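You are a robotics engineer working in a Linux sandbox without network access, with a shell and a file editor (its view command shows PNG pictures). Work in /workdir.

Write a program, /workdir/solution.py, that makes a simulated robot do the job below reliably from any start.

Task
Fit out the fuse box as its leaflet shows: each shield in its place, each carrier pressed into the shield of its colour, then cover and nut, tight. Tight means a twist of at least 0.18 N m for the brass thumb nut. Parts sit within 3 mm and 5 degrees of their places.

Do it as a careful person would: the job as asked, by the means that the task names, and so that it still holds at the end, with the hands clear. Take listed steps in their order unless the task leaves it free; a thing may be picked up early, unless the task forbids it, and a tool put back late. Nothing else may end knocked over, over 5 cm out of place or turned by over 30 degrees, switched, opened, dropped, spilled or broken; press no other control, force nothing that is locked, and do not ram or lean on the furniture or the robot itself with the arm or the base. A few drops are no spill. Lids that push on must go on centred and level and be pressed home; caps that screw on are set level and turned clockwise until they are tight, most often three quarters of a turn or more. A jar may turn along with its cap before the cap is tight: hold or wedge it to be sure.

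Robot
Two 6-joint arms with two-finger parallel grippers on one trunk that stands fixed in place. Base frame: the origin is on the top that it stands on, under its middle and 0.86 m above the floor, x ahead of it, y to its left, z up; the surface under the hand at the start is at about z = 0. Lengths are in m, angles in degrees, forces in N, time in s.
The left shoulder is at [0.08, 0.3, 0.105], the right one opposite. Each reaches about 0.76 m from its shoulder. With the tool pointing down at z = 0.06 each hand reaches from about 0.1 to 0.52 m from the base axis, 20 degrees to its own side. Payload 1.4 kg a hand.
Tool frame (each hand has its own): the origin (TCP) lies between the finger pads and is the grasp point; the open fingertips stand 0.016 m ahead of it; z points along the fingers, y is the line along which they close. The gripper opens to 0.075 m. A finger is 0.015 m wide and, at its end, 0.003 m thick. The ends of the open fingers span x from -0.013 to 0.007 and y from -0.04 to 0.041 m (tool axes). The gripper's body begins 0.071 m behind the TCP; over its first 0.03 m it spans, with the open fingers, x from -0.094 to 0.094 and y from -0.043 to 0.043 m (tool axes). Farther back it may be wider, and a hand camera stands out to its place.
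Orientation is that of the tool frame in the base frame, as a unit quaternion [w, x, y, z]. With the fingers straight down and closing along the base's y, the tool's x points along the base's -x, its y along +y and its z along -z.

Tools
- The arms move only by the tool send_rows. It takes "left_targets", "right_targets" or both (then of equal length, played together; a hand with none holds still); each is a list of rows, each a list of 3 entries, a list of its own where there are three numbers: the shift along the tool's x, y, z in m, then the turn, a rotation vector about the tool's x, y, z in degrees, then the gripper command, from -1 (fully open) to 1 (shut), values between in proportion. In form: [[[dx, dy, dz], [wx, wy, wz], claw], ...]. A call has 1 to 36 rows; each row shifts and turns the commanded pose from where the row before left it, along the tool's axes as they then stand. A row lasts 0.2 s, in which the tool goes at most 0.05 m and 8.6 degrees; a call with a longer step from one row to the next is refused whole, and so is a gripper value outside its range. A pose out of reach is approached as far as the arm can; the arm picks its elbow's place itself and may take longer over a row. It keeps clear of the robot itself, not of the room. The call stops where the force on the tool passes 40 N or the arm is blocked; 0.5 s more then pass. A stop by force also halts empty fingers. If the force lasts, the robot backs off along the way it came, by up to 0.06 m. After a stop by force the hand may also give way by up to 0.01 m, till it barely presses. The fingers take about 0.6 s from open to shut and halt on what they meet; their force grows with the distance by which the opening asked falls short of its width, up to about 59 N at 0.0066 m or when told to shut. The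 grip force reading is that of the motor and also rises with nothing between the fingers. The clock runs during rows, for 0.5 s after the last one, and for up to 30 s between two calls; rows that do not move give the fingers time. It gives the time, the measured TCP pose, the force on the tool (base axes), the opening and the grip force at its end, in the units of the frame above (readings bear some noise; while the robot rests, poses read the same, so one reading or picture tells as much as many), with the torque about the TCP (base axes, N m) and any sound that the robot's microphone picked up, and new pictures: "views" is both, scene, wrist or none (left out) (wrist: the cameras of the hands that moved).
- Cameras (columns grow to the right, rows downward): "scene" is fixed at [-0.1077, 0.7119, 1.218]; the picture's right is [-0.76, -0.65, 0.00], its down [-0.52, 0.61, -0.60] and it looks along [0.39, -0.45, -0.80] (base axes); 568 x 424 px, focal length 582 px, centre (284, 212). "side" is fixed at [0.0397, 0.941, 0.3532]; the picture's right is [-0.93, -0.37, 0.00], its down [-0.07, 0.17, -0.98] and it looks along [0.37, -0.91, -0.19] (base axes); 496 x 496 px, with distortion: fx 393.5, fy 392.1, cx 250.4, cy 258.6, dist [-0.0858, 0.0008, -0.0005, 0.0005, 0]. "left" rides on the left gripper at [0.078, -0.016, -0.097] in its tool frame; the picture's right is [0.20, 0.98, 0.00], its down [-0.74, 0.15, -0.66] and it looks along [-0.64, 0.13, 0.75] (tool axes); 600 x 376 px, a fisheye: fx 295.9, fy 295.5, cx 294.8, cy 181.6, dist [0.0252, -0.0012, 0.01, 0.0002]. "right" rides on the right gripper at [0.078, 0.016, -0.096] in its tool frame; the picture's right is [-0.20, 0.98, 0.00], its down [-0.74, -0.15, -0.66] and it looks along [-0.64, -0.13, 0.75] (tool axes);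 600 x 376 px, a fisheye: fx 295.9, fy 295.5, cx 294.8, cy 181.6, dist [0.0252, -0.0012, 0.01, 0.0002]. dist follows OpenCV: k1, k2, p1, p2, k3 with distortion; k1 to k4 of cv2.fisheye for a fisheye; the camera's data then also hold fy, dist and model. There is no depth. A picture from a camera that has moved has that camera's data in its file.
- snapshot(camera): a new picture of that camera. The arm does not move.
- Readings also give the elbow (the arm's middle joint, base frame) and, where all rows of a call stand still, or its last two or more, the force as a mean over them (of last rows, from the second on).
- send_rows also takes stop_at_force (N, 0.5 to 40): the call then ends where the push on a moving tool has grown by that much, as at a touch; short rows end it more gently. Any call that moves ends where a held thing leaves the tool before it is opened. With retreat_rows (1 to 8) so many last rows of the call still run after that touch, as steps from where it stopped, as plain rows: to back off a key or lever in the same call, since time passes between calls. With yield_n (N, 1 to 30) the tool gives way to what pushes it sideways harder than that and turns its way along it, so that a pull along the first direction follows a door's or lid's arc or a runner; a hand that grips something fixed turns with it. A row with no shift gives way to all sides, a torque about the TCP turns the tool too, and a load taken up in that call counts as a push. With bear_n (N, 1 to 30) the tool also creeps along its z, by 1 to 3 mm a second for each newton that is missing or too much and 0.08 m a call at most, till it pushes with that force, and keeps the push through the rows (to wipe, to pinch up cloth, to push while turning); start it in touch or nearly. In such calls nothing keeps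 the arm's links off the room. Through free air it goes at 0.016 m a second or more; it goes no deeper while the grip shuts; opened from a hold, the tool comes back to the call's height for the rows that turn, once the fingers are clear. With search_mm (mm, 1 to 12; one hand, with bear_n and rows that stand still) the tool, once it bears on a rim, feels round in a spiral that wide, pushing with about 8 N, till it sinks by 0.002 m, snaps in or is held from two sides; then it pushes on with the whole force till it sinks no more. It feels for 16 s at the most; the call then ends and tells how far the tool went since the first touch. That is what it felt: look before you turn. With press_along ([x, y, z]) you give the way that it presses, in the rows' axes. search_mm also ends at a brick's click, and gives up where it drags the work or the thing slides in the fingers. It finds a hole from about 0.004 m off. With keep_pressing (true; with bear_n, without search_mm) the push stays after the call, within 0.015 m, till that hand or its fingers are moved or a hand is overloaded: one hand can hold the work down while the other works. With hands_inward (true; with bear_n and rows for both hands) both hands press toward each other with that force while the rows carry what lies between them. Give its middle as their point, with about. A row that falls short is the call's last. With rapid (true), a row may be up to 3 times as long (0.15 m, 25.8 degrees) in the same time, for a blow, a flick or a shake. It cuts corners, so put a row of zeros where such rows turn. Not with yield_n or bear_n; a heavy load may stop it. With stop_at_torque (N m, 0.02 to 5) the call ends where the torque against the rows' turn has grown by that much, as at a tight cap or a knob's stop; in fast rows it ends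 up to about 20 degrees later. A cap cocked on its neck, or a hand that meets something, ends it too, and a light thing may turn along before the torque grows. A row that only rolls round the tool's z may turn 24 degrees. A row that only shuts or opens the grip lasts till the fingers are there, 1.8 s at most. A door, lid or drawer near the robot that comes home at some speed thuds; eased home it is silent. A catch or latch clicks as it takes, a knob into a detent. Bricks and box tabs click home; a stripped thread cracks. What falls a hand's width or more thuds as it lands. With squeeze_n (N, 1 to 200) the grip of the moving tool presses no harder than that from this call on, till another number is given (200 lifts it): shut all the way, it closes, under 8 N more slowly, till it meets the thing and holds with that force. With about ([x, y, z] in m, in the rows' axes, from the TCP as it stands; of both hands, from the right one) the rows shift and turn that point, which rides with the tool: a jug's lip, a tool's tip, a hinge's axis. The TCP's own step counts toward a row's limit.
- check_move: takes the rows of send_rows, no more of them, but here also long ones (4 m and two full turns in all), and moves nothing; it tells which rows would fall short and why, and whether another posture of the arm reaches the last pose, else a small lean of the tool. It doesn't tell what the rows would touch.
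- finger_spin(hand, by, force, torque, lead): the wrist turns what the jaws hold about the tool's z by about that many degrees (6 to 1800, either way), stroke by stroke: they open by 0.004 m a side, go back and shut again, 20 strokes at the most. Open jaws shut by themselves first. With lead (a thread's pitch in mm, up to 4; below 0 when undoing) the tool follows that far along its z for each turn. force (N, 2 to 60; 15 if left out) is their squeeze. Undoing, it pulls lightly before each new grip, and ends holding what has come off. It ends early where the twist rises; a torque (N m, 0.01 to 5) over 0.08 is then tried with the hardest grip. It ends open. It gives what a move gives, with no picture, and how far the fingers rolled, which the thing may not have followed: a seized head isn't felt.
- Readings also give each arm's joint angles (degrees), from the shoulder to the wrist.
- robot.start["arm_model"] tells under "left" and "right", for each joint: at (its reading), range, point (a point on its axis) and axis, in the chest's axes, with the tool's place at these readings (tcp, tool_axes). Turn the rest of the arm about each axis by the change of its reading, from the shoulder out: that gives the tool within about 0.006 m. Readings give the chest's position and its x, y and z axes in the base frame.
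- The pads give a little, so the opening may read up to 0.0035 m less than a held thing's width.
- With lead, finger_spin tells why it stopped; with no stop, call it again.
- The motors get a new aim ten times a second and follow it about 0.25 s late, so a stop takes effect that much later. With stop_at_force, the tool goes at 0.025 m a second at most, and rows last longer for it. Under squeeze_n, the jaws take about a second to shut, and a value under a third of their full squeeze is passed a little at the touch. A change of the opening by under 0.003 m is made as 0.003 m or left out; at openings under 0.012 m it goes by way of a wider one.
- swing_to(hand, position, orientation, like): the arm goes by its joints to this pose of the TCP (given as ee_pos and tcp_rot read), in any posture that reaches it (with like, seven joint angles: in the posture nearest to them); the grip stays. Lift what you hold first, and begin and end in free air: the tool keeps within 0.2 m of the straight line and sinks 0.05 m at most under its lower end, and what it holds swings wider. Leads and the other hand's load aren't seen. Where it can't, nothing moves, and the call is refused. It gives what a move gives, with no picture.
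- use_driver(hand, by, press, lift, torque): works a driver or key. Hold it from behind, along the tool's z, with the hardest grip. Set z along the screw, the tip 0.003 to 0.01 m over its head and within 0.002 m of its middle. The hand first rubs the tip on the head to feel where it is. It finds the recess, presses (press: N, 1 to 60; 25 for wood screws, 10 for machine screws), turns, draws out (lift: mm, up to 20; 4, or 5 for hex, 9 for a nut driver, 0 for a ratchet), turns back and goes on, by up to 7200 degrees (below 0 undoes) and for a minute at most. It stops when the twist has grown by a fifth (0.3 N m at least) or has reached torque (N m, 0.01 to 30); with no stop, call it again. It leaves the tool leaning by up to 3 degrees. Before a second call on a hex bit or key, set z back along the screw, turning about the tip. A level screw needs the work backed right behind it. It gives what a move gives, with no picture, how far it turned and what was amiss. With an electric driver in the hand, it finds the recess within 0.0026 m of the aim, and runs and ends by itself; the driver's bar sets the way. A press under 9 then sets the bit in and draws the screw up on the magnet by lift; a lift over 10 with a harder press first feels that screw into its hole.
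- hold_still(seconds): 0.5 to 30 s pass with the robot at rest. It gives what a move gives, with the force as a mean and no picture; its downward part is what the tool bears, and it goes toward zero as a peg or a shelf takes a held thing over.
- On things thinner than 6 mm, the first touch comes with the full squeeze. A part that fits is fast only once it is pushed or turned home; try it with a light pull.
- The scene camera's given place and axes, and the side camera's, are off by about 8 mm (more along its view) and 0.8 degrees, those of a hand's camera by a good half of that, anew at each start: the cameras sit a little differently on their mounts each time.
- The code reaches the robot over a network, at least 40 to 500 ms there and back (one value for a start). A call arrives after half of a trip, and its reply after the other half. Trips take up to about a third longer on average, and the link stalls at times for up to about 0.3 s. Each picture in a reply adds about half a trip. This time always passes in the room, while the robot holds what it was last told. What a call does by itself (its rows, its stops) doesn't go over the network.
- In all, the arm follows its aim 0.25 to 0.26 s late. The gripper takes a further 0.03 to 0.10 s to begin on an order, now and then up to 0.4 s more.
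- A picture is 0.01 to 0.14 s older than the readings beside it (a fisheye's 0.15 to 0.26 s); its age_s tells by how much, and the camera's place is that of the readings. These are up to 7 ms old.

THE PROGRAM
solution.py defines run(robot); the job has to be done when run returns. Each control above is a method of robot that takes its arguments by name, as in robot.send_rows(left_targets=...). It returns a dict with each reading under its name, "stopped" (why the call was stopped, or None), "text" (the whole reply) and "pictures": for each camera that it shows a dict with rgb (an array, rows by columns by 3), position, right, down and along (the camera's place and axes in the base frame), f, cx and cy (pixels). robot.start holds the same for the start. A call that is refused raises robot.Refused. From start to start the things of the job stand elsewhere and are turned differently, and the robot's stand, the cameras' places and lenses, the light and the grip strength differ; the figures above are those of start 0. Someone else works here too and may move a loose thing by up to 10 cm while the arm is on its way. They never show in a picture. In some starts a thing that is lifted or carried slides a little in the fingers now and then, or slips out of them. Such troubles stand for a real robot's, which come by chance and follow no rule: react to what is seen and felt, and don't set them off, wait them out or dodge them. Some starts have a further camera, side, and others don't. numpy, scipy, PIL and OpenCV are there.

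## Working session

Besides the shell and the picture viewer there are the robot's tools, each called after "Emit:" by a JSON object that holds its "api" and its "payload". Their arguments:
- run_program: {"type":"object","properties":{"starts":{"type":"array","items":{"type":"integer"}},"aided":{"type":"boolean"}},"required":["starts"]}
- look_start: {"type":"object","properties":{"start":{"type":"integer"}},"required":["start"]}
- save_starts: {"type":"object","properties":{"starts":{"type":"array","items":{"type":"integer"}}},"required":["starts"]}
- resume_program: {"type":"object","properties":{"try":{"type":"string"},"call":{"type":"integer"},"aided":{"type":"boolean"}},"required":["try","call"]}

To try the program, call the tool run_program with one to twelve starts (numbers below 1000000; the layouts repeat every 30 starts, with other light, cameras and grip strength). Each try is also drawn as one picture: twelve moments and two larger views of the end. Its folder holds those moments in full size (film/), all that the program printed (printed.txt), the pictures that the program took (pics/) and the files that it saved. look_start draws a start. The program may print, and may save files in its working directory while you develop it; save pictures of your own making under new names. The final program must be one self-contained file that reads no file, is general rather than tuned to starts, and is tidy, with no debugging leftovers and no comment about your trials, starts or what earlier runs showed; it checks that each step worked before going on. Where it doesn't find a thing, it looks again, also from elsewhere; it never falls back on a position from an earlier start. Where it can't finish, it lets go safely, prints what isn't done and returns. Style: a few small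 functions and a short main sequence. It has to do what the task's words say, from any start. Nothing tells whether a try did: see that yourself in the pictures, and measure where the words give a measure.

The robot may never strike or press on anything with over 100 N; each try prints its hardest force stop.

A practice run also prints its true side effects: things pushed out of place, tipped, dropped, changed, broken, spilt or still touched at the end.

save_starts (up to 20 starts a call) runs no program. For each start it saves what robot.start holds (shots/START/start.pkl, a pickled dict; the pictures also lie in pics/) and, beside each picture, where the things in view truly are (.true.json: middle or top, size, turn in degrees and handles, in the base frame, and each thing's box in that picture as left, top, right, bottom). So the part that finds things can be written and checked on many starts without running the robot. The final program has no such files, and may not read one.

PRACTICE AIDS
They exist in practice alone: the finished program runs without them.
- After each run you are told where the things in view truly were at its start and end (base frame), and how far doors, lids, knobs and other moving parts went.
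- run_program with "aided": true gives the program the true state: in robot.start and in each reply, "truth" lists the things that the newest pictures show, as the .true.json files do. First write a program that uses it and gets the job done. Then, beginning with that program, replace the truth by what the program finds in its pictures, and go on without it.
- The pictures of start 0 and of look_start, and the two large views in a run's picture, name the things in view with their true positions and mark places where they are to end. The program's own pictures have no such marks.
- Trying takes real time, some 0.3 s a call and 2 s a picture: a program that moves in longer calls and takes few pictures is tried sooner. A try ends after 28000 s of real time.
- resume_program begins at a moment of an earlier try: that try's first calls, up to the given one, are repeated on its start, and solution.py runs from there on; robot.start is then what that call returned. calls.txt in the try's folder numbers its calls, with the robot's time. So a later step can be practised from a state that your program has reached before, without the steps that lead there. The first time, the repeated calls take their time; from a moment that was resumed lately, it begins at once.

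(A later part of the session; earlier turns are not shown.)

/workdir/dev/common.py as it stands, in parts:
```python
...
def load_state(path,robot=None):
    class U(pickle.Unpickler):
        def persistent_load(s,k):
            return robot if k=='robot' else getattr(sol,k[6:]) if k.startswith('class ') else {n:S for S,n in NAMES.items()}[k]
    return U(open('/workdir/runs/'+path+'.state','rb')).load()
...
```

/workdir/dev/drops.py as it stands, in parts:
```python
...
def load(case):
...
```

Emit:
{"api": "run_program", "payload": {"starts": [214,215,216,217,218], "aided": true}}

```text
start 214: the program ran to its end; ended at 426 s after 246 calls; force stops 0; side effects: none; picture: runs/031_start214/film.png
truly, at the start (base frame, m): fuse box base middle [0.312, 0.14, 0.044], turned -92.0 degrees; red fuse shield middle [0.33, -0.113, 0.01], turned -90.0 degrees; yellow fuse shield middle [0.258, -0.058, 0.01], turned -90.0 degrees; white fuse shield middle [0.402, -0.113, 0.01], turned -90.0 degrees; blue fuse shield middle [0.402, -0.058, 0.01], turned -90.0 degrees; red fuse shield middle [0.258, -0.113, 0.01], turned -90.0 degrees; white fuse shield middle [0.33, -0.058, 0.01], turned -90.0 degrees; fuse box cover middle [0.466, 0.164, 0.023], turned -82.0 degrees; red fuse carrier middle [0.332, -0.232, 0.029], turned -91.0 degrees; yellow fuse carrier middle [0.411, -0.288, 0.029], turned -91.0 degrees; white fuse carrier middle [0.251, -0.285, 0.029], turned -91.0 degrees; blue fuse carrier middle [0.252, -0.23, 0.029], turned -91.0 degrees; red fuse carrier middle [0.412, -0.233, 0.029], turned -91.0 degrees; white fuse carrier middle [0.331, -0.287, 0.029], turned -91.0 degrees; brass thumb nut middle [0.194, -0.257, 0.011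], turned -91.0 degrees; carrier tray middle [0.306, -0.259, 0.013], turned -91.0 degrees
truly, at the end (base frame, m): fuse box base middle [0.25, 0.163, 0.044], turned -92.0 degrees; red fuse shield middle [0.261, 0.103, 0.042], turned -92.0 degrees; yellow fuse shield middle [0.266, 0.223, 0.042], turned -93.0 degrees; white fuse shield middle [0.26, 0.071, 0.042], turned -93.0 degrees; blue fuse shield middle [0.262, 0.135, 0.042], turned -93.0 degrees; red fuse shield middle [0.267, 0.255, 0.042], turned -93.0 degrees; white fuse shield middle [0.264, 0.191, 0.042], turned -93.0 degrees; fuse box cover middle [0.466, 0.164, 0.023], turned -82.0 degrees; red fuse carrier middle [0.332, -0.232, 0.029], turned -91.0 degrees; yellow fuse carrier middle [0.411, -0.288, 0.029], turned -91.0 degrees; white fuse carrier middle [0.263, 0.135, 0.051], turned -92.0 degrees; blue fuse carrier middle [0.252, -0.23, 0.029], turned -91.0 degrees; red fuse carrier middle [0.412, -0.233, 0.029], turned -91.0 degrees; white fuse carrier middle [0.331, -0.287, 0.029], turned -91.0 degrees; brass thumb nut middle [0.194, -0.257, 0.011], turned -91.0 degrees; kitchen scale tare button middle [0.234, 0.335, 0.019], slid to -0.0 (shut 0.0, open 0.002)
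truly, parts that move: kitchen scale tare button slides from 0 (shut) to 2 (open) mm: -0 at the start, -0 to -0 on the way, -0 at the end
Trying again: the white carrier is no longer in the left hand.
calls 247 cpu 85 real 687

start 215: the program ran to its end; ended at 1643 s after 650 calls; force stops 0; side effects: none; picture: runs/031_start215/film.png
truly, at the start (base frame, m): fuse box base middle [0.304, 0.137, 0.044], turned -95.0 degrees; red fuse shield middle [0.33, -0.113, 0.01], turned -90.0 degrees; yellow fuse shield middle [0.258, -0.058, 0.01], turned -90.0 degrees; white fuse shield middle [0.402, -0.113, 0.01], turned -90.0 degrees; blue fuse shield middle [0.402, -0.058, 0.01], turned -90.0 degrees; red fuse shield middle [0.258, -0.113, 0.01], turned -90.0 degrees; white fuse shield middle [0.33, -0.058, 0.01], turned -90.0 degrees; fuse box cover middle [0.458, 0.15, 0.023], turned -87.0 degrees; red fuse carrier middle [0.388, -0.219, 0.029], turned -91.0 degrees; yellow fuse carrier middle [0.468, -0.275, 0.029], turned -91.0 degrees; white fuse carrier middle [0.308, -0.274, 0.029], turned -91.0 degrees; blue fuse carrier middle [0.308, -0.219, 0.029], turned -91.0 degrees; red fuse carrier middle [0.468, -0.22, 0.029], turned -91.0 degrees; white fuse carrier middle [0.388, -0.274, 0.029], turned -91.0 degrees; brass thumb nut middle [0.251, -0.245, 0.011], turned -91.0 degrees; carrier tray middle [0.363, -0.247, 0.013], turned -91.0 degrees
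truly, at the end (base frame, m): fuse box base middle [0.304, 0.137, 0.044], turned -95.0 degrees; red fuse shield middle [0.312, 0.077, 0.042], turned -95.0 degrees; yellow fuse shield middle [0.322, 0.196, 0.042], turned -95.0 degrees; white fuse shield middle [0.309, 0.044, 0.042], turned -95.0 degrees; blue fuse shield middle [0.315, 0.108, 0.042], turned -95.0 degrees; red fuse shield middle [0.325, 0.228, 0.042], turned -95.0 degrees; white fuse shield middle [0.32, 0.164, 0.042], turned -95.0 degrees; fuse box cover middle [0.472, 0.154, 0.023], turned -79.0 degrees; red fuse carrier middle [0.42, 0.093, 0.012], turned -66.0 degrees; yellow fuse carrier middle [0.322, 0.196, 0.051], turned 85.0 degrees; white fuse carrier middle [0.32, 0.164, 0.051], turned 85.0 degrees; blue fuse carrier middle [0.308, -0.219, 0.029], turned -91.0 degrees; red fuse carrier middle [0.468, -0.22, 0.029], turned -91.0 degrees; white fuse carrier middle [0.388, -0.274, 0.029], turned -91.0 degrees; brass thumb nut middle [0.251, -0.245, 0.011], turned -91.0 degrees; kitchen scale tare button middle [0.234, 0.335, 0.019], slid to -0.0 (shut 0.0, open 0.002)
truly, parts that move: kitchen scale tare button slides from 0 (shut) to 2 (open) mm: -0 at the start, -0 to -0 on the way, -0 at the end
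Trying again: the white shield is no longer in the left hand.
Trying again: the left arm was stopped on its way.
Trying again: the white carrier is no longer in the right hand.
Trying again: the white carrier is caught on an edge.
Trying again: the yellow carrier is no longer in the right hand.
Trying again: the red carrier is no longer in the left hand.
Trying again: the red carrier is not where it should be.
calls 651 cpu 375 real 2236

start 216: the program ran to its end; ended at 629 s after 322 calls; force stops 0; side effects: none; picture: runs/031_start216/film.png
truly, at the start (base frame, m): fuse box base middle [0.257, 0.189, 0.044], turned -87.0 degrees; red fuse shield middle [0.28, -0.063, 0.01], turned -90.0 degrees; yellow fuse shield middle [0.208, -0.008, 0.01], turned -90.0 degrees; white fuse shield middle [0.352, -0.063, 0.01], turned -90.0 degrees; blue fuse shield middle [0.352, -0.008, 0.01], turned -90.0 degrees; red fuse shield middle [0.208, -0.063, 0.01], turned -90.0 degrees; white fuse shield middle [0.28, -0.008, 0.01], turned -90.0 degrees; fuse box cover middle [0.404, 0.207, 0.023], turned -88.0 degrees; red fuse carrier middle [0.318, -0.174, 0.029], turned -93.0 degrees; yellow fuse carrier middle [0.395, -0.232, 0.029], turned -93.0 degrees; white fuse carrier middle [0.236, -0.225, 0.029], turned -93.0 degrees; blue fuse carrier middle [0.238, -0.17, 0.029], turned -93.0 degrees; red fuse carrier middle [0.398, -0.177, 0.029], turned -93.0 degrees; white fuse carrier middle [0.315, -0.229, 0.029], turned -93.0 degrees; brass thumb nut middle [0.18, -0.195, 0.011], turned -93.0 degrees; carrier tray middle [0.292, -0.2, 0.013], turned -93.0 degrees
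truly, at the end (base frame, m): fuse box base middle [0.257, 0.189, 0.044], turned -87.0 degrees; red fuse shield middle [0.273, 0.13, 0.042], turned -87.0 degrees; yellow fuse shield middle [0.267, 0.249, 0.042], turned -87.0 degrees; white fuse shield middle [0.276, 0.098, 0.042], turned -87.0 degrees; blue fuse shield middle [0.272, 0.162, 0.042], turned -87.0 degrees; red fuse shield middle [0.265, 0.282, 0.042], turned -87.0 degrees; white fuse shield middle [0.269, 0.218, 0.042], turned -87.0 degrees; fuse box cover middle [0.404, 0.207, 0.023], turned -88.0 degrees; red fuse carrier middle [0.318, -0.174, 0.029], turned -93.0 degrees; yellow fuse carrier middle [0.395, -0.232, 0.029], turned -93.0 degrees; white fuse carrier middle [0.257, -0.042, 0.016], turned 7.0 degrees; blue fuse carrier middle [0.238, -0.17, 0.029], turned -93.0 degrees; red fuse carrier middle [0.398, -0.177, 0.029], turned -93.0 degrees; white fuse carrier middle [0.315, -0.229, 0.029], turned -93.0 degrees; brass thumb nut middle [0.18, -0.195, 0.011], turned -93.0 degrees; kitchen scale tare button middle [0.184, 0.385, 0.019], slid to -0.0 (shut 0.0, open 0.002)
truly, parts that move: kitchen scale tare button slides from 0 (shut) to 2 (open) mm: -0 at the start, -0 to -0 on the way, -0 at the end
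Trying again: the red shield is no longer in the left hand.
Trying again: the red shield is not where it should be.
Trying again: the white carrier is no longer in the right hand.
Trying again: something is in the way to the white carrier.
Trying again: something is in the way to the white carrier.
Trying again: something is in the way to the white carrier.
Trying again: something is in the way to the white carrier.
calls 323 cpu 180 real 985

start 217: the program ran to its end; ended at 968 s after 533 calls; force stops 0; side effects: none; picture: runs/031_start217/film.png
truly, at the start (base frame, m): fuse box base middle [0.242, 0.195, 0.044], turned -92.0 degrees; red fuse shield middle [0.28, -0.063, 0.01], turned -90.0 degrees; yellow fuse shield middle [0.208, -0.008, 0.01], turned -90.0 degrees; white fuse shield middle [0.352, -0.063, 0.01], turned -90.0 degrees; blue fuse shield middle [0.352, -0.008, 0.01], turned -90.0 degrees; red fuse shield middle [0.208, -0.063, 0.01], turned -90.0 degrees; white fuse shield middle [0.28, -0.008, 0.01], turned -90.0 degrees; fuse box cover middle [0.411, 0.206, 0.023], turned -90.0 degrees; red fuse carrier middle [0.315, -0.167, 0.029], turned -90.0 degrees; yellow fuse carrier middle [0.395, -0.223, 0.029], turned -90.0 degrees; white fuse carrier middle [0.235, -0.223, 0.029], turned -90.0 degrees; blue fuse carrier middle [0.235, -0.167, 0.029], turned -90.0 degrees; red fuse carrier middle [0.395, -0.167, 0.029], turned -90.0 degrees; white fuse carrier middle [0.315, -0.223, 0.029], turned -90.0 degrees; brass thumb nut middle [0.178, -0.195, 0.011], turned -90.0 degrees; carrier tray middle [0.29, -0.195, 0.013], turned -90.0 degrees
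truly, at the end (base frame, m): fuse box base middle [0.242, 0.195, 0.044], turned -92.0 degrees; red fuse shield middle [0.253, 0.135, 0.042], turned -92.0 degrees; yellow fuse shield middle [0.258, 0.254, 0.042], turned -92.0 degrees; white fuse shield middle [0.253, 0.102, 0.042], turned -92.0 degrees; blue fuse shield middle [0.255, 0.166, 0.042], turned -92.0 degrees; red fuse shield middle [0.259, 0.286, 0.042], turned -92.0 degrees; white fuse shield middle [0.257, 0.223, 0.042], turned -92.0 degrees; fuse box cover middle [0.416, 0.209, 0.023], turned -87.0 degrees; red fuse carrier middle [0.259, 0.286, 0.051], turned -92.0 degrees; yellow fuse carrier middle [0.258, 0.254, 0.051], turned 88.0 degrees; white fuse carrier middle [0.258, 0.222, 0.051], turned -92.0 degrees; blue fuse carrier middle [0.235, -0.168, 0.029], turned -90.0 degrees; red fuse carrier middle [0.395, -0.168, 0.029], turned -90.0 degrees; white fuse carrier middle [0.315, -0.223, 0.029], turned -90.0 degrees; brass thumb nut middle [0.178, -0.195, 0.011], turned -90.0 degrees; kitchen scale tare button middle [0.184, 0.385, 0.019], slid to -0.0 (shut 0.0, open 0.002)
truly, parts that move: kitchen scale tare button slides from 0 (shut) to 2 (open) mm: -0 at the start, -0 to -0 on the way, -0 at the end
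Trying again: the white carrier is no longer in the right hand.
Trying again: the yellow carrier is no longer in the right hand.
Trying again: the red carrier is no longer in the left hand.
calls 534 cpu 195 real 1451

start 218: the program ran to its end; ended at 147 s after 73 calls; force stops 0; side effects: none; picture: runs/031_start218/film.png
truly, at the start (base frame, m): fuse box base middle [0.271, 0.194, 0.044], turned -81.0 degrees; red fuse shield middle [0.28, -0.063, 0.01], turned -90.0 degrees; yellow fuse shield middle [0.208, -0.008, 0.01], turned -90.0 degrees; white fuse shield middle [0.352, -0.063, 0.01], turned -90.0 degrees; blue fuse shield middle [0.352, -0.008, 0.01], turned -90.0 degrees; red fuse shield middle [0.208, -0.063, 0.01], turned -90.0 degrees; white fuse shield middle [0.28, -0.008, 0.01], turned -90.0 degrees; fuse box cover middle [0.395, 0.185, 0.023], turned -90.0 degrees; red fuse carrier middle [0.306, -0.174, 0.029], turned -90.0 degrees; yellow fuse carrier middle [0.386, -0.229, 0.029], turned -90.0 degrees; white fuse carrier middle [0.226, -0.228, 0.029], turned -90.0 degrees; blue fuse carrier middle [0.226, -0.173, 0.029], turned -90.0 degrees; red fuse carrier middle [0.386, -0.174, 0.029], turned -90.0 degrees; white fuse carrier middle [0.306, -0.229, 0.029], turned -90.0 degrees; brass thumb nut middle [0.169, -0.2, 0.011], turned -90.0 degrees; carrier tray middle [0.281, -0.201, 0.013], turned -90.0 degrees
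truly, at the end (base frame, m): fuse box base middle [0.271, 0.194, 0.044], turned -81.0 degrees; red fuse shield middle [0.28, -0.062, 0.01], turned -90.0 degrees; yellow fuse shield middle [0.147, 0.286, 0.006], turned 39.0 degrees; white fuse shield middle [0.352, -0.062, 0.01], turned -90.0 degrees; blue fuse shield middle [0.352, -0.007, 0.01], turned -90.0 degrees; red fuse shield middle [0.27, 0.287, 0.042], turned -81.0 degrees; white fuse shield middle [0.28, -0.007, 0.01], turned -90.0 degrees; fuse box cover middle [0.395, 0.185, 0.023], turned -90.0 degrees; red fuse carrier middle [0.306, -0.174, 0.029], turned -90.0 degrees; yellow fuse carrier middle [0.386, -0.229, 0.029], turned -90.0 degrees; white fuse carrier middle [0.226, -0.228, 0.029], turned -90.0 degrees; blue fuse carrier middle [0.226, -0.173, 0.029], turned -90.0 degrees; red fuse carrier middle [0.386, -0.174, 0.029], turned -90.0 degrees; white fuse carrier middle [0.306, -0.229, 0.029], turned -90.0 degrees; brass thumb nut middle [0.169, -0.2, 0.011], turned -90.0 degrees; kitchen scale tare button middle [0.184, 0.385, 0.019], slid to -0.0 (shut 0.0, open 0.002)
truly, parts that move: kitchen scale tare button slides from 0 (shut) to 2 (open) mm: -0 at the start, -0 to -0 on the way, -0 at the end
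Trying again: the yellow shield is no longer in the left hand.
Traceback (most recent call last):
  File "solution.py", line 1535, in run
    try: _main(rec)
         ~~~~~^^^^^
  File "solution.py", line 1483, in run
    bench.persist(fit_shield, shields[way], x)
    ~~~~~~~~~~~~~^^^^^^^^^^^^^^^^^^^^^^^^^^^^^
  File "solution.py", line 1066, in persist
    return step(self, *things)
  File "solution.py", line 1276, in fit_shield
    bench.fetch(shield, base.pose @ shift(x=x))
    ~~~~~~~~~~~^^^^^^^^^^^^^^^^^^^^^^^^^^^^^^^^
  File "solution.py", line 1054, in fetch
    self.take(self.left, thing, place)
    ~~~~~~~~~^^^^^^^^^^^^^^^^^^^^^^^^^
  File "solution.py", line 929, in take
    self.seize(arm, thing, grip)
    ~~~~~~~~~~^^^^^^^^^^^^^^^^^^
  File "solution.py", line 941, in seize
    self.go(arm, over(depth + 18))
    ~~~~~~~^^^^^^^^^^^^^^^^^^^^^^^
  File "solution.py", line 889, in go
    arm.travel(pose, exact=exact)
    ~~~~~~~~~~^^^^^^^^^^^^^^^^^^^
  File "solution.py", line 1458, in _slipping
    return _travel(arm, goal, height, exact)
  File "solution.py", line 615, in travel
    raise Stuck(f"the {self.side} hand finds no way to {np.round(goal[:3, 3])}")
<run_path>.Stuck: the left hand finds no way to [135. 289.  46.]
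calls 74 cpu 71 real 318
```

```bash
cd /workdir/runs; for s in 214 216 218; do echo == $s; grep -vE '^\[[0-9]+\]\s+gap' 031_start$s/notes.txt | awk '/DROP|AMISS/{f=1} f' | cut -c1-210 | head -42; done
```

```text
== 214
[236] DROP white carrier left
[237] AMISS the white carrier is no longer in the left hand
[239] find white carrier ['0.43 [408.6 -21.3  27.3]', '0.62 [492.9  74.7  31.8]', '0.71 [216.8 100.6  51.1]', '0.71 [271.3 135.   59.3]', '0.49 [267.1 201.4  62.9]', '0.61 [221.7 206.   53.6]', '0.55 [486.2 228
[245] inspect white carrier [270.7 135.5  25.3] -> 0.69 [269.8 133.6  50.3] slant 1 TRUE [263. 135.  51.] tilt 0
[245] RESULT failed 3 the white carrier is out of reach
== 216
[45] AMISS the red shield is no longer in the left hand
[47] find red shield [array([271.4, 226.5,  37.5])]
[47] take red shield left tilt 0 [271.4 226.5  37.5]
[49]     red shield 0.38 68 [0.4 1.5 0.8 0.  0.  0.8]
[49] AMISS the red shield is not where it should be
[51] find red shield []
[53] find red shield [array([272.1, 228.2,  38.2])]
[53] take red shield left tilt 0 [272.1 228.2  38.2]
[55]     red shield 0.41 69 [ 1.4 -0.8  0.7  0.1  0.  -2.7]
[58]     red shield 0.35 68 [-0.4  0.3  0.3 -0.   0.  -0.1]
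[62]    width 45.9
[66]     held red shield 0.33  [ 0.6 -0.  -0.9  0.   1.  -0. ]
[66]     base 0.54 267 [-0.  -1.1 -0.9 -0.2  0.4 -0.1]
[66]    rel [ 2.  -2.2 23.5 -0.5  0.5 -0.6] TRUE [ 0.6 -2.6 23.   1.   5. ]
[69]     held red shield 0.34  [ 0.3  0.  -0.6  0.   1.7 -0. ]
[69]     base 0.46 231 [-0.4  0.7  0.5  0.1 -0.1  0.3]
[69]    rel [ 0.1 -1.  10.4 -0.1  1.8  0. ] TRUE [-1.3 -1.5 11.   2.   5. ]
[73]    down [ 1.1  0.3 -1.1 -0.1 -0.3 -0.3] [ 0.1 -0.7  2.1] []
[73]    down [ 1.1  0.3 -1.1 -0.1 -0.3 -0.3] [ 0.1 -0.7  2.1] []
[77]     red shield 0.64 60 [ 0.2 -1.1 -1.4 -0.7 -0.1 -0.5]
[77]     base 0.52 301 [ 0.7 -0.7 -0.3  0.  -0.1 -0.3]
[77] PLACED red shield [ 1.4 -0.5 -2.  -0.8 -0.4 -0.5] TRUE [ 0.5 -0.6  0.   0.   0. ]
[77] take yellow shield left tilt 0 [210.7  -7.5   4. ]
[79]     yellow shield 0.58 71 [ 0.6  2.3  1.2  0.  -0.1 -0. ]
[82]     yellow shield 0.58 71 [-0.1  0.3  0.5 -0.   0.  -0. ]
[86]    width 45.5
[90]     held yellow shield 0.57  [ 0.8 -0.  -0.8 -0.   0.2  0. ]
[90]     base 0.60 305 [-0.8  1.   0.   0.2 -0.2  0.2]
[90]    rel [ 0.2  1.5 22.2 -0.2  0.2  0.3] TRUE [-1.1  0.8 23.   0.   0. ]
[93]     held yellow shield 0.57  [-0.  -0.1  0.1 -0.  -1.   0. ]
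[93]     base 0.58 279 [ 0.7 -0.3  0.2  0.1 -0.  -0.1]
[93]    rel [-0.6 -0.5 10.9  0.1 -1.   0.2] TRUE [-2.2 -1.2 12.   0.   1. ]
[97]    down [ 0.2  0.1 -1.   0.  -0.1 -0.2] [ 0.4 -0.3  4.7] []
[97]    down [ 0.2  0.1 -1.   0.  -0.1 -0.2] [ 0.4 -0.3  4.7] []
[101]     yellow shield 0.85 60 [-0.9 -0.1  0.4 -0.6  1.1 -0.2]
[101]     base 0.60 342 [-0.3 -0.2 -0.1 -0.1 -0.   0. ]
[101] PLACED yellow shield [ 0.4  0.2 -0.5 -0.5  1.  -0.4] TRUE [ 0.6 -0.3  0.   0.   0. ]
[101] take white shield left tilt 0 [282.4  -7.6   4. ]
[103]     white shield 0.67 71 [0.1 2.7 0.3 0.  0.  0.1]
[106]     white shield 0.62 71 [ 0.1 -0.6 -0.1 -0.1 -0.   0.2]
[110]    width 45.5
[114]     held white shield 0.61  [ 1.  -0.  -0.   0.   0.6 -0. ]
== 218
[69] AMISS the yellow shield is no longer in the left hand
[71] find yellow shield []
[73] find yellow shield [array([134.7, 289.3,  -0.1])]
[73] take yellow shield left tilt 0 [134.7 289.3  -0.1]
```

```bash
cd /workdir/runs; for s in 215 216 217; do echo == $s; grep -E 'DROP|AMISS|find |inspect|move |RESULT|take .*carrier|STOPPED|pushed|pressed' 031_start$s/notes.txt | awk '/DROP/{f=1} f' | cut -c1-200 | head -48; done
```

```text
== 215
[243] DROP white carrier right
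[244] AMISS the white carrier is no longer in the right hand
[246] find white carrier ['0.57 [ 404.3 -289.3   19.5]', '0.84 [ 305.  -282.1   37.3]']
[252] inspect white carrier [ 304.6 -282.1    3.3] -> 0.77 [ 304.9 -281.3   27.9] slant 1 TRUE [ 308. -273.   29.] tilt 0
[252] take white carrier right tilt 8 [ 304.6 -281.2    4.4]
[274] take white carrier left tilt 0 [309.7  40.3  39.1]
[294] AMISS the white carrier is caught on an edge
[305] STOPPED left stopped in row 21 (left hand): the force on the tool changed by as much as was asked; the commanded  43.2 [-0.1 -1.9 13.6]
[305]    pushed [  0.1  -0.  -10.7   1.   -0.3  -0.5] [-0.1 -1.9 13.6] True
[308] RESULT ok 3
[308] take yellow carrier right tilt 8 [ 464.4 -285.3    5. ]
[321] DROP yellow carrier right
[322] AMISS the yellow carrier is no longer in the right hand
[325] find yellow carrier ['0.45 [407.2  19.3  14.6]']
[331] inspect yellow carrier [405.2  20.3  48.5] -> 0.39 [408.3  18.3  23.4] slant 179 
[333] find yellow carrier ['0.52 [409.2  18.9  12.8]']
[335] find yellow carrier ['0.43 [407.4  19.9  14.4]']
[335] move yellow carrier 2.0 right tilts 19 32 to [275.9 -77.8  43.4] slant 130
[335] take yellow carrier right tilt 19 [407.9  18.3  46.9]
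[359] find yellow carrier ['0.56 [291.6 -84.7  16.2]']
[365] inspect yellow carrier [265.3 -69.8   0.7] -> 0.41 [278.7 -77.1  13.4] slant 91 TRUE [280. -74.  16.] tilt 90
[367] find yellow carrier ['0.44 [288.9 -84.8  16.6]']
[367] move yellow carrier 7.3 right tilts 31 60 to [309.7  40.3  29.6] slant 0
[367] take yellow carrier right tilt 31 [258.1 -65.8  13.9]
[390] take yellow carrier left tilt 0 [309.7  40.3  27.6]
[411] STOPPED left stopped in row 19 (left hand): the force on the tool changed by as much as was asked; the commanded  43.0 [-1.1 -2.4 12.7]
[411]    pushed [  0.3   0.  -10.1   0.7   0.   -0.3] [-1.1 -2.4 12.7] True
[414] RESULT ok 2
[414] take red carrier right tilt 8 [ 385.7 -227.6    5. ]
[438] take red carrier left tilt 0 [309.7  40.3  27.6]
[451] DROP red carrier left
[452] AMISS the red carrier is no longer in the left hand
[454] find red carrier ['0.42 [306.4  75.7  67.3]', '0.41 [424.2  76.8  12.3]']
[460] inspect red carrier [303.2  42.2  72.5] -> 0.24 [311.6  77.1  36.9] slant 14 TRUE [420.  93.  12.] tilt 90
[466] inspect red carrier [413.5 109.   11.6] -> 0.00 [420.9  86.7  12.1] slant 89 TRUE [420.  93.  12.] tilt 90
[468] find red carrier ['0.46 [310.9  73.2  62.7]', '0.50 [425.1  75.6  11.5]']
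[470] find red carrier ['0.38 [293.5  65.1  65. ]']
[473] find red carrier ['0.43 [308.9  70.4  50.6]', '0.33 [397.9  63.3  27.6]', '0.34 [430.1  82.8   5.5]']
[475] find red carrier ['0.44 [356.6  40.2  63.2]', '0.59 [429.7  76.7  10.9]']
[482] inspect red carrier [368.2   9.1  56.2] -> 0.12 [311.8  59.8  43.7] slant 42 TRUE [420.  93.  12.] tilt 90
[484] find red carrier ['0.33 [421.9  80.2  15.2]', '0.57 [321.1 225.6  59.2]']
[490] inspect red carrier [317.6 191.8  60.7] -> 0.20 [318.1 227.   55.7] slant 93 TRUE [420.  93.  12.] tilt 90
[492] find red carrier ['0.44 [409.3  69.2  22.5]', '0.47 [302.1  76.9  64.9]', '0.47 [332.  222.7  38.8]']
[495] find red carrier []
[498] find red carrier ['0.44 [289.1  80.4  61.1]', '0.53 [315.5 214.6  63.3]']
[500] find red carrier ['0.47 [424.8  72.7   4.3]', '0.36 [342.5 222.9  63.9]']
[506] inspect red carrier [309.5 226.2  56.3] -> 0.22 [320.2 225.4  56.1] slant 92 TRUE [420.  93.  12.] tilt 90
[508] find red carrier ['0.54 [418.1  87.7  18.4]']
== 216
[215] DROP white carrier right
[216] AMISS the white carrier is no longer in the right hand
[219] find white carrier ['0.38 [368.4 -53.2  19.4]', '0.41 [269.  106.4  67.7]', '0.73 [227.5 106.3  51.7]', '0.49 [497.1 125.1  26.6]', '0.47 [429.7 137.9  35.3]', '0.43 [443.2 158.2  23.3]', '0.66 
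[225] inspect white carrier [193.8 104.5  47.7] -> 0.30 [234.1 111.4  49.5] slant 97 TRUE [270. 166.  60.] tilt 90
[231] inspect white carrier [274.6 190.6  59.5] -> 0.63 [273.5 166.   57.8] slant 91 TRUE [270. 166.  60.] tilt 90
[231] move white carrier 7.1 left tilts 1 0 to [277.1 -59.2  16. ] slant 90
[231] take white carrier left tilt 1 [274.1 189.5  58.1]
[255] find white carrier ['0.46 [ 320.  -231.9   37.6]', '0.63 [252.2 -34.   16.3]', '0.36 [270.8  81.3  63.3]', '0.43 [222.6 126.5  50.3]', '0.54 [425.1 143.5  20.9]']
[261] inspect white carrier [276.  -58.3  16.9] -> 0.45 [260.2 -41.3  18.1] slant 91 TRUE [257. -42.  16.] tilt 90
[261] move white carrier 9.1 right tilts 37 54 to [279.3  98.3  29.4] slant 0
[261] take white carrier right tilt 37 [276.6 -58.   18.7]
[270] AMISS something is in the way to the white carrier
[272] find white carrier ['0.39 [ 334.9 -253.2   19.9]', '0.38 [ 255.7 -195.6   13.8]', '0.51 [252.5 -33.3  18.1]', '0.37 [272.7  84.5  58.9]', '0.39 [222.4 161.5  46. ]', '0.53 [436.  145.3  20.1]']
[278] inspect white carrier [275.9 -57.9  19.6] -> 0.45 [259.9 -40.9  17.8] slant 89 TRUE [257. -42.  16.] tilt 90
[278] move white carrier 9.1 right tilts 35 54 to [279.3  98.3  29.4] slant 0
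[278] take white carrier right tilt 35 [276.8 -57.2  17.6]
[287] AMISS something is in the way to the white carrier
[289] find white carrier ['0.44 [ 320.6 -231.8   37.1]', '0.35 [ 264.9 -182.7   19.7]', '0.57 [251.9 -33.9  18.9]', '0.36 [271.1  83.   61. ]', '0.59 [221.5 158.3  47.8]', '0.57 [427.2 147.4  24.8]']
[295] inspect white carrier [275.5 -58.4  20. ] -> 0.46 [260.4 -40.4  17.5] slant 89 TRUE [257. -42.  16.] tilt 90
[295] move white carrier 9.1 right tilts 35 54 to [279.3  98.3  29.4] slant 0
[295] take white carrier right tilt 35 [277.2 -56.8  17.2]
[304] AMISS something is in the way to the white carrier
[306] find white carrier ['0.45 [ 343.4 -255.    18.2]', '0.36 [ 266.5 -182.7   17.5]', '0.62 [252.2 -33.   17.7]', '0.50 [223.6  86.7  54.9]', '0.36 [284.9 108.2  36.7]', '0.64 [220.9 109.3  58.9]', 
[312] inspect white carrier [275.8 -57.5  18.6] -> 0.45 [259.6 -41.4  17.8] slant 92 TRUE [257. -42.  16.] tilt 90
[312] move white carrier 9.1 right tilts 38 54 to [279.3  98.3  29.4] slant 0
[312] take white carrier right tilt 38 [276.1 -58.2  18.5]
[321] AMISS something is in the way to the white carrier
[321] RESULT failed 3 the white carrier would not go into its place
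== 217
[190] DROP white carrier right
[191] AMISS the white carrier is no longer in the right hand
[194] find white carrier ['0.38 [393.8 -61.7  21.3]', '0.38 [386.4 -53.5  27.6]', '0.33 [267.2  31.9  16.3]', '0.34 [346.4  30.1  21.4]', '0.41 [239.1 105.7  45.2]', '0.77 [186.4 117.3  51. ]', '0.54 
[200] inspect white carrier [152.7 118.1  46.3] -> 0.26 [177.7 104.5  41.5] slant 67 TRUE [226. 161.  60.] tilt 90
[206] inspect white carrier [203.9 152.   32.1] -> 0.52 [209.6 164.4  59.2] slant 89 TRUE [226. 161.  60.] tilt 90
[206] move white carrier 7.1 left tilts 1 0 to [265.3 -47.2  16. ] slant 90
[206] take white carrier left tilt 1 [193.  147.8  58.9]
[229] find white carrier ['0.42 [ 469.1 -253.3   26. ]', '0.33 [ 446.2 -230.3   22.5]', '0.70 [239.1 -32.8  14.7]', '0.44 [506.   16.2  29.3]', '0.41 [415.8 121.7  22.1]', '0.42 [368.2 128.1  24.6]']
[235] inspect white carrier [209.7 -15.6  13.8] -> 0.62 [248.4 -37.1  16. ] slant 92 TRUE [260. -40.  16.] tilt 90
[235] move white carrier 9.1 right tilts 38 54 to [237.2 107.7  29.4] slant 0
[235] take white carrier right tilt 38 [268.7 -48.9  17. ]
[258] take white carrier left tilt 0 [236.9 107.8  39.6]
[279] STOPPED left stopped in row 17 (left hand): the force on the tool changed by as much as was asked; the commanded  43.5 [-3.2 -3.4 16.2]
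[279]    pushed [ 0.9  0.5 -9.9  0.8  0.   0.6] [-3.2 -3.4 16.2] True
[282] RESULT ok 3
[282] take yellow carrier right tilt 12 [ 384.6 -217.1    5. ]
[295] DROP yellow carrier right
[296] AMISS the yellow carrier is no longer in the right hand
[299] find yellow carrier ['0.53 [291.7  20.2  21.7]']
[305] inspect yellow carrier [281.7  49.   36.6] -> 0.40 [289.1  28.6  24. ] slant 109 TRUE [304.  24.  24.] tilt 111
[308] find yellow carrier ['0.82 [295.3  27.   12. ]']
[311] find yellow carrier ['0.48 [292.2  22.6  22.1]']
[311] move yellow carrier 7.1 right tilts 8 12 to [265.3 -47.2  16. ] slant 90
[311] take yellow carrier right tilt 8 [282.7  49.8  31.8]
[336] find yellow carrier ['0.54 [238.4 -32.4  12.9]']
[343] inspect yellow carrier [267.4 -50.2  13.7] -> 0.45 [246.5 -34.   17.1] slant 90 TRUE [260. -39.  16.] tilt 90
[343] move yellow carrier 9.1 right tilts 36 54 to [236.9 107.8  30.1] slant 0
[343] take yellow carrier right tilt 36 [266.7 -45.9  17.2]
[366] take yellow carrier left tilt 0 [236.8 107.8  28.1]
[387] STOPPED left stopped in row 17 (left hand): the force on the tool changed by as much as was asked; the commanded  42.9 [-0.3 -3.1 16.5]
[387]    pushed [-0.1 -0.7 -9.8  0.5  0.1  0.1] [-0.3 -3.1 16.5] True
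[390] RESULT ok 2
[390] take red carrier right tilt 12 [ 303.8 -162.8    5. ]
[414] take red carrier left tilt 0 [236.8 107.8  28.1]
[427] DROP red carrier left
[428] AMISS the red carrier is no longer in the left hand
[430] find red carrier ['0.33 [335.9  89.6  12.4]', '0.46 [231.7 289.8  69.9]']
[436] inspect red carrier [231.  256.1  65.4] -> 0.19 [235.3 295.6  63.2] slant 91 TRUE [345.  89.  12.] tilt 90
[438] find red carrier ['0.45 [232.7 147.   65. ]']
[444] inspect red carrier [233.5 179.2  54.1] -> 0.20 [226.8 129.3  56.4] slant 91 TRUE [345.  89.  12.] tilt 90
[446] find red carrier ['0.38 [335.   90.1   9.6]', '0.55 [239.2 297.6  62. ]']
[452] inspect red carrier [312.1 115.2  11.4] -> 0.43 [329.   95.6   9.4] slant 89 TRUE [345.  89.  12.] tilt 90
[452] move red carrier 7.1 right tilts 1 0 to [265.3 -47.2  16. ] slant 90
[452] take red carrier right tilt 1 [313.1 112.8   9. ]
[478] find red carrier ['0.44 [ 382.7 -162.8   41.6]', '0.61 [236.4 -30.9  16.6]']
[484] inspect red carrier [265.9 -47.7  18.5] -> 0.51 [245.4 -34.1  18.5] slant 92 TRUE [259. -38.  16.] tilt 90
[484] move red carrier 9.1 right tilts 38 54 to [236.9 107.8  30.1] slant 0
[484] take red carrier right tilt 38 [265.9 -45.7  19.1]
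```

```bash
cd /workdir/runs; grep -vE '^\[[0-9]+\]\s+gap' 031_start215/notes.txt | awk '/AMISS/{f=1} f' | cut -c1-210 | head -24; echo; awk '/^\[261\] move/{f=1} f' 031_start216/notes.txt | cut -c1-200 | head -14;  awk '/^\[235\] move/{f=1} f' 031_start217/notes.txt | cut -c1-200 | head -30
```

```text
[91] AMISS the white shield is no longer in the left hand
[92] STOPPED left stopped in row 1 (left hand): the held thing left the tool; the commanded pose is now the measured o 0.0 [ 0.9 -0.5 -0.3]
[92] AMISS the left arm was stopped on its way
[95] find white shield [array([326.8, -61.5,   4.2])]
[95] take white shield left tilt 2 [326.8 -61.5   4.2]
[98]     white shield 0.70 78 [-0.1  3.4  0.3  0.   0.1 -0.1]
[101]     white shield 0.59 78 [-0.1 -0.8  0.2 -0.1  0.1  0. ]
[105]    width 45.6
[109]     held white shield 0.57  [ 0.8 -0.   0.2 -0.   1.2  0. ]
[109]     base 0.60 339 [-0.4  0.3 -0.5 -0.2 -0.3  0.1]
[109]    rel [-0.2 -1.8 23.3  0.4  1.6 -0.2] TRUE [-0.9 -1.8 24.   0.   0. ]
[112]     held white shield 0.53  [ 0.   0.  -0.1 -0.   0.6  0. ]
[112]     base 0.59 314 [-0.5 -0.1 -0.2 -0.1  0.1  0.1]
[112]    rel [ 0.4  0.3 12.  -0.2  0.9  0. ] TRUE [-1.1  0.2 12.   1.   1. ]
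[116]    down [ 0.3  0.4 -0.2  0.3 -0.4 -0.1] [ 0.4 -1.8  6.2] []
[116]    down [ 0.3  0.4 -0.2  0.3 -0.4 -0.1] [ 0.4 -1.8  6.2] []
[120]     white shield 0.85 60 [-0.2 -0.3  0.5  0.   1.3  0.2]
[120]     base 0.61 322 [ 0.6 -0.2  0.5  0.1  0.2 -0.2]
[120] PLACED white shield [ 0.3  0.2 -0.2  0.2  0.8  0.4] TRUE [-0.3  0.2  0.   1.   0. ]
[120] take blue shield left tilt 12 [401.  -64.2   4. ]
[122]     blue shield 0.60 78 [ 1.3  0.1 -0.1 -0.1 -0.  -0.3]
[125]     blue shield 0.55 74 [ 0.4 -0.2  1.2  0.1  0.   0.1]
[129]    width 45.8
[133]     held blue shield 0.42  [ 0.7 -0.1  1.7  0.   0.9  0. ]

[261] move white carrier 9.1 right tilts 37 54 to [279.3  98.3  29.4] slant 0
[261] take white carrier right tilt 37 [276.6 -58.   18.7]
[263]     white carrier 0.72 36 [ 1.3  1.5 -0.1  0.5  0.1 -1.8]
[264]       gap [-0.1  1.6 -0. ]
[265]       gap [ 1.  -0.4 -0.8]
[266]     white carrier 0.66 36 [ 0.5 -0.1  1.6  0.5 -0.  -1.8]
[267]       gap [-0.9 -0.3 -3.4]
[268]       gap [ -2.1   0.7 -11.7]
[270] AMISS something is in the way to the white carrier
[272] find white carrier ['0.39 [ 334.9 -253.2   19.9]', '0.38 [ 255.7 -195.6   13.8]', '0.51 [252.5 -33.3  18.1]', '0.37 [272.7  84.5  58.9]', '0.39 [222.4 161.5  46. ]', '0.53 [436.  145.3  20.1]']
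[278] inspect white carrier [275.9 -57.9  19.6] -> 0.45 [259.9 -40.9  17.8] slant 89 TRUE [257. -42.  16.] tilt 90
[278] move white carrier 9.1 right tilts 35 54 to [279.3  98.3  29.4] slant 0
[278] take white carrier right tilt 35 [276.8 -57.2  17.6]
[280]     white carrier 0.67 34 [ 1.8  0.5 -0.4 -0.7  0.1 -1.9]
[235] move white carrier 9.1 right tilts 38 54 to [237.2 107.7  29.4] slant 0
[235] take white carrier right tilt 38 [268.7 -48.9  17. ]
[238]     white carrier 0.70 36 [ 2.8 -0.3  0.4  0.3  0.  -1.7]
[239]       gap [-0.4  0.9  1.9]
[240]       gap [ 0.3 -0.5 -0.4]
[241]     white carrier 0.73 36 [-0.6  0.8  2.   0.5 -0.1 -0.2]
[242]       gap [-0.2 -1.3 -0.4]
[243]       gap [ 0.6 -0.1 -1. ]
[244]       gap [ 0.5 -0.2 -0.1]
[245]    width 43.2
[249]     held white carrier 0.57  [ 1.2  0.1 -0.8 -0.   0.6  0. ]
[249]     white shield 0.84 58 [ 1.1 -0.7  1.5 -0.4  0.1 -0.3]
[249]    rel [ 3.   1.5 26.9  0.5 -0.5  0.3] TRUE [ 3.5  1.9 26.   0.   1. ]
[250]       gap [-0.9  0.4  0.5]
[251]       gap [ 0.5 -0.1 -0.4]
[252]     held white carrier 0.58  [ 0.4  0.   0.1 -0.   0.1  0. ]
[252]     white shield 0.77 58 [-0.6 -1.8  0.2 -0.   0.   0.5]
[252]    rel [ 0.8  1.3 20.4 -0.   0.1 -0.5] TRUE [ 1.5  1.9 20.   0.   1. ]
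[253]       gap [-0.2  0.3  0.8]
[254]       gap [-0.2 -0.7 -0.4]
[255]       gap [-0.9 -0.2 -2. ]
[255]    down [-0.2  0.7  5.  -0.4 -0.1 -0.1] [-1.  -3.3  5.1] []
[258] take white carrier left tilt 0 [236.9 107.8  39.6]
[261]     white carrier 0.58 72 [0.8 0.9 1.3 0.1 0.6 0.9]
[262]       gap [-0.1 -0.7 -1.7]
[263]       gap [-0.1 -0.3 -1.1]
[264]     white carrier 0.65 72 [-0.5  0.5  0.7  0.3 -0.3 -0.3]
[265]       gap [-0.   0.2 -0.9]
[266]       gap [-0.5  0.3  0.6]
[267]       gap [-1.   0.9 -0.4]
```

```bash
cd /workdir/dev; cat crop.py; python crop.py 2 0 0 1200 752 0.55 031_216:263,266 031_217:238,241; ls ../runs/031_start216/pics | tail -5; grep -n '^26[6-9]' ../runs/031_start216/calls.txt | cut -c1-300
```

```text
# crop.py cols x0 y0 w h scale run:call ...
import cv2,numpy as np,sys,glob
c,x,y,w,h=map(int,sys.argv[1:6]);s=float(sys.argv[6]);ims=[]
for a in sys.argv[7:]:
    r,ks=a.split(':');r=glob.glob('/workdir/runs/'+r.replace('_','_start'))[0]
    for k in ks.split(','):
        g=sorted(glob.glob(f'{r}/v*.jpg'),key=lambda f:abs(int(f.split('/v')[-1][:-4])-int(k)))[0]
        im=cv2.resize(cv2.imread(g)[y:y+h,x:x+w],None,fx=s,fy=s,interpolation=cv2.INTER_AREA);cv2.putText(im,g.split('start')[-1][:-4],(3,15),0,.5,(0,0,255),1);ims.append(im)
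while len(ims)%c: ims.append(0*ims[0])
cv2.imwrite('/workdir/dev/t.png',np.vstack([np.hstack(ims[i:i+c]) for i in range(0,len(ims),c)]))
354_right.png
356_right.json
356_right.png
359_right.json
359_right.png
266:266 472.4 s send_rows
267:267 473.3 s send_rows
268:268 474.3 s send_rows
269:269 475.7 s send_rows
```

View /workdir/dev/t.png

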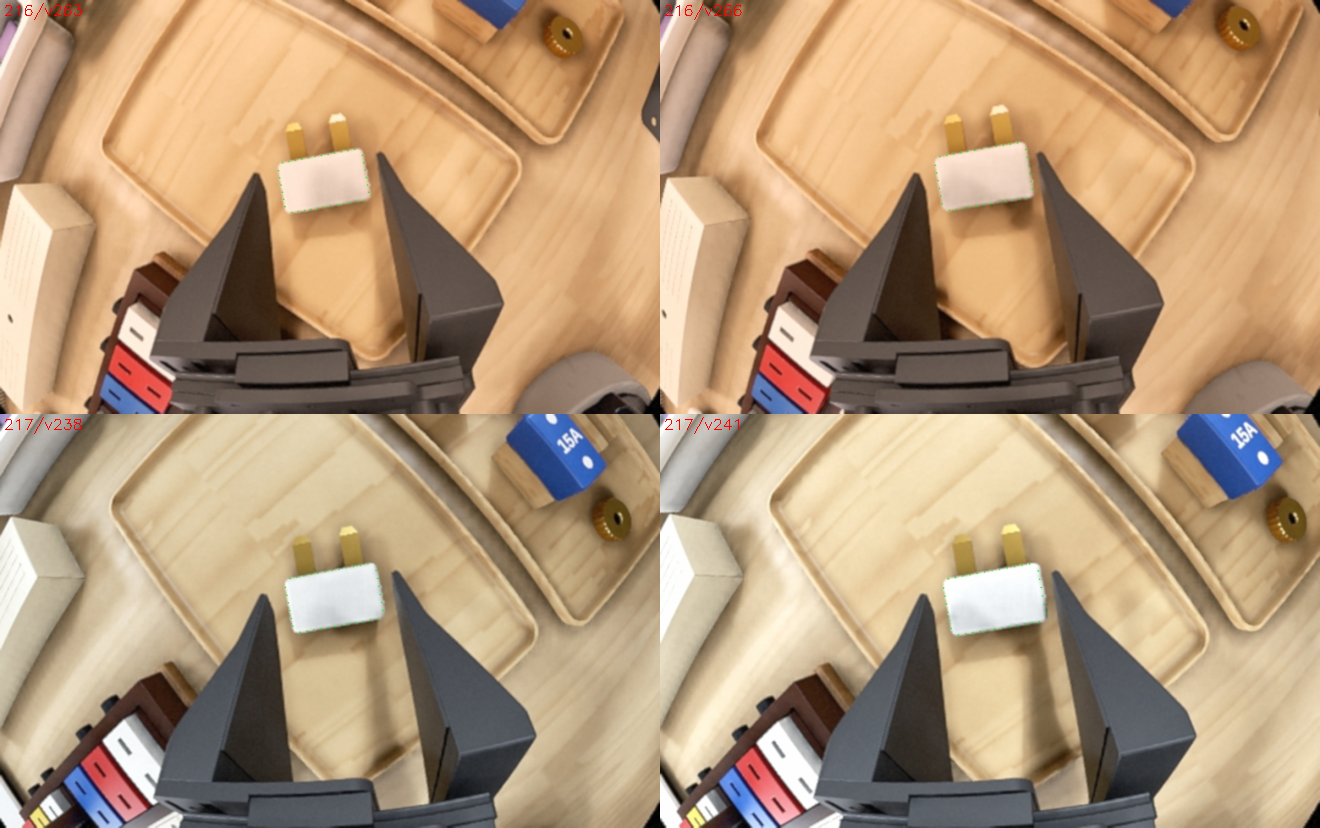

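```bash
cd /workdir/dev; cat common.py; cat > t57.py <<'E'
from common import *
import pickle
for run,k in (('031_start216',268),('031_start217',244)):
    log=pickle.load(open(f'/workdir/runs/{run}/log.pkl','rb'))
    b=load_state(run+'/shields',log) if 0 else None
    for j in (k-2,k-1,k):
        r=log[j][2]
        print(j,np.round(1000*np.array(r['right_ee_pos'])),r['right_contact_force'],r['right_moment'],r['right_joint angles'],r['right_elbow'])
    print(r['left_ee_pos'],r['left_elbow'])
    print(r['text'][:600])
E
python t57.py
```

```text
import sys,time,sol
from sol import *
from replay import *
NAMES={S:S.name for S in SHAPES}
np.set_printoptions(precision=1,suppress=True,linewidth=200)
def true_things(L,upto=None):
    d={}
    for _,_,r in L[:upto]:
        for x in r.get('truth',[]):
            for S,n in NAMES.items():
                if x['name'].split()[-1]==n:
                    T=flat(x['centre'][0]*1000,x['centre'][1]*1000,S.floors[0],x['yaw'])@shift(y=13.5*(S is BASE))
                    d.setdefault((x['name'],round(x['centre'][0],2),round(x['centre'][1],2)),Thing(S,x['name'].split()[0] if S in(SHIELD,CARRIER) else '',T))
    return list(d.values())
def survey_shots(run):
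    R=Replay(run);arms=[Arm(R,'left'),Arm(R,'right')];out=[]
    for arm in arms:
        shots=[]
        for n,k,r in R.L[1:]:
            if arm.side in r['pictures'] and n=='send_rows' and len(shots)<7:
                r=arm.note(with_rgb(r));shots.append((r['pictures'][arm.side],arm.angles))
        arm.m0=arm.mount;arm.find_fingers(shots);out+=[(arm,s) for s in shots]
    return R,arms,out
def load_state(path,robot=None):
    class U(pickle.Unpickler):
        def persistent_load(s,k):
            return robot if k=='robot' else getattr(sol,k[6:]) if k.startswith('class ') else {n:S for S,n in NAMES.items()}[k]
    return U(open('/workdir/runs/'+path+'.state','rb')).load()
def shots_of(run,b,first=29):
    """(call, arm, picture, reply) for each picture; the arm is updated to that call"""
    for i,(n,k,r) in enumerate(load_log(run)):
        for a in b.arms:
            if i>=first and a.side+'_ee_pos' in r:
                if a.side in r['pictures']:
                    a.angles=a.zero;a.note(r);yield i,a,with_rgb(r)['pictures'][a.side],r
266 [246. -30.  57.] [-0.7, -0.4, -0.1] [-0.02, 0.0, -0.03] [76.5, 34.3, 0.0, 91.3, 75.7, 122.7, -50.5] [0.0991, -0.136, 0.323]
267 [246. -30.  56.] [0.0, 0.6, 2.8] [0.21, 0.08, 0.04] [77.2, 33.7, 0.0, 93.2, 73.6, 124.5, -49.4] [0.0971, -0.1378, 0.3248]
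268 [248. -31.  54.] [-7.3, -2.2, 20.9] [2.16, 0.85, 0.83] [77.2, 34.0, 0.0, 93.8, 72.8, 125.5, -48.9] [0.0971, -0.1369, 0.3241]
[0.2509, 0.3828, 0.3276] [-0.043, 0.259, 0.3341]
time: 474.3
left_ee_pos: [0.2509, 0.3828, 0.3276]
left_tcp_rot: [0.395, -0.163, 0.899, 0.098]
left_contact_force: [-0.6, 0.0, -0.1]
left_moment: [0.01, -0.03, 0.03]
left_grip_width: 0.0512
left_grip_force: 0.1
left_joint angles: [-21.5, -29.7, 0.0, 85.7, 76.0, 92.0, -1.8]
left_elbow: [-0.043, 0.259, 0.3341]
right_ee_pos: [0.2478, -0.0306, 0.0537]
right_tcp_rot: [0.091, 0.86, -0.376, 0.332]
right_contact_force: [-7.3, -2.2, 20.9]
right_moment: [2.16, 0.85, 0.83]
right_grip_width: 0.0508
right_grip_force: 0.2
right_joint angles: [77.2, 34.0, 0.0, 93.8, 72.8, 125.5, -48.9]
right_elbow: [0.0971, -
242 [236. -19.  45.] [0.6, 0.7, 1.2] [-0.01, 0.0, 0.0] [80.6, 27.0, 0.0, 104.1, 61.4, 124.9, -65.8] [0.0829, -0.162, 0.3402]
243 [236. -20.  35.] [0.8, -1.5, 1.7] [-0.02, 0.0, -0.04] [80.8, 27.8, 0.0, 105.6, 59.1, 125.2, -65.8] [0.0829, -0.159, 0.339]
244 [236. -20.  27.] [-0.2, -0.4, 0.9] [0.0, 0.01, 0.02] [80.8, 29.1, 0.0, 105.9, 58.0, 125.2, -65.8] [0.084, -0.153, 0.336]
[0.2631, 0.3787, 0.3424] [-0.033, 0.2632, 0.3401]
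time: 427.4
left_ee_pos: [0.2631, 0.3787, 0.3424]
left_tcp_rot: [0.412, -0.148, 0.896, 0.077]
left_contact_force: [-0.3, 0.8, -0.5]
left_moment: [-0.01, 0.02, -0.01]
left_grip_width: 0.075
left_grip_force: 0.1
left_joint angles: [-21.7, -27.2, 0.0, 81.4, 76.2, 88.6, -2.4]
left_elbow: [-0.033, 0.2632, 0.3401]
right_ee_pos: [0.2359, -0.0201, 0.0269]
right_tcp_rot: [0.068, 0.917, -0.24, 0.312]
right_contact_force: [-0.2, -0.4, 0.9]
right_moment: [0.0, 0.01, 0.02]
right_grip_width: 0.0513
right_grip_force: 0.1
right_joint angles: [80.8, 29.1, 0.0, 105.9, 58.0, 125.2, -65.8]
right_elbow: [0.084, -0
```

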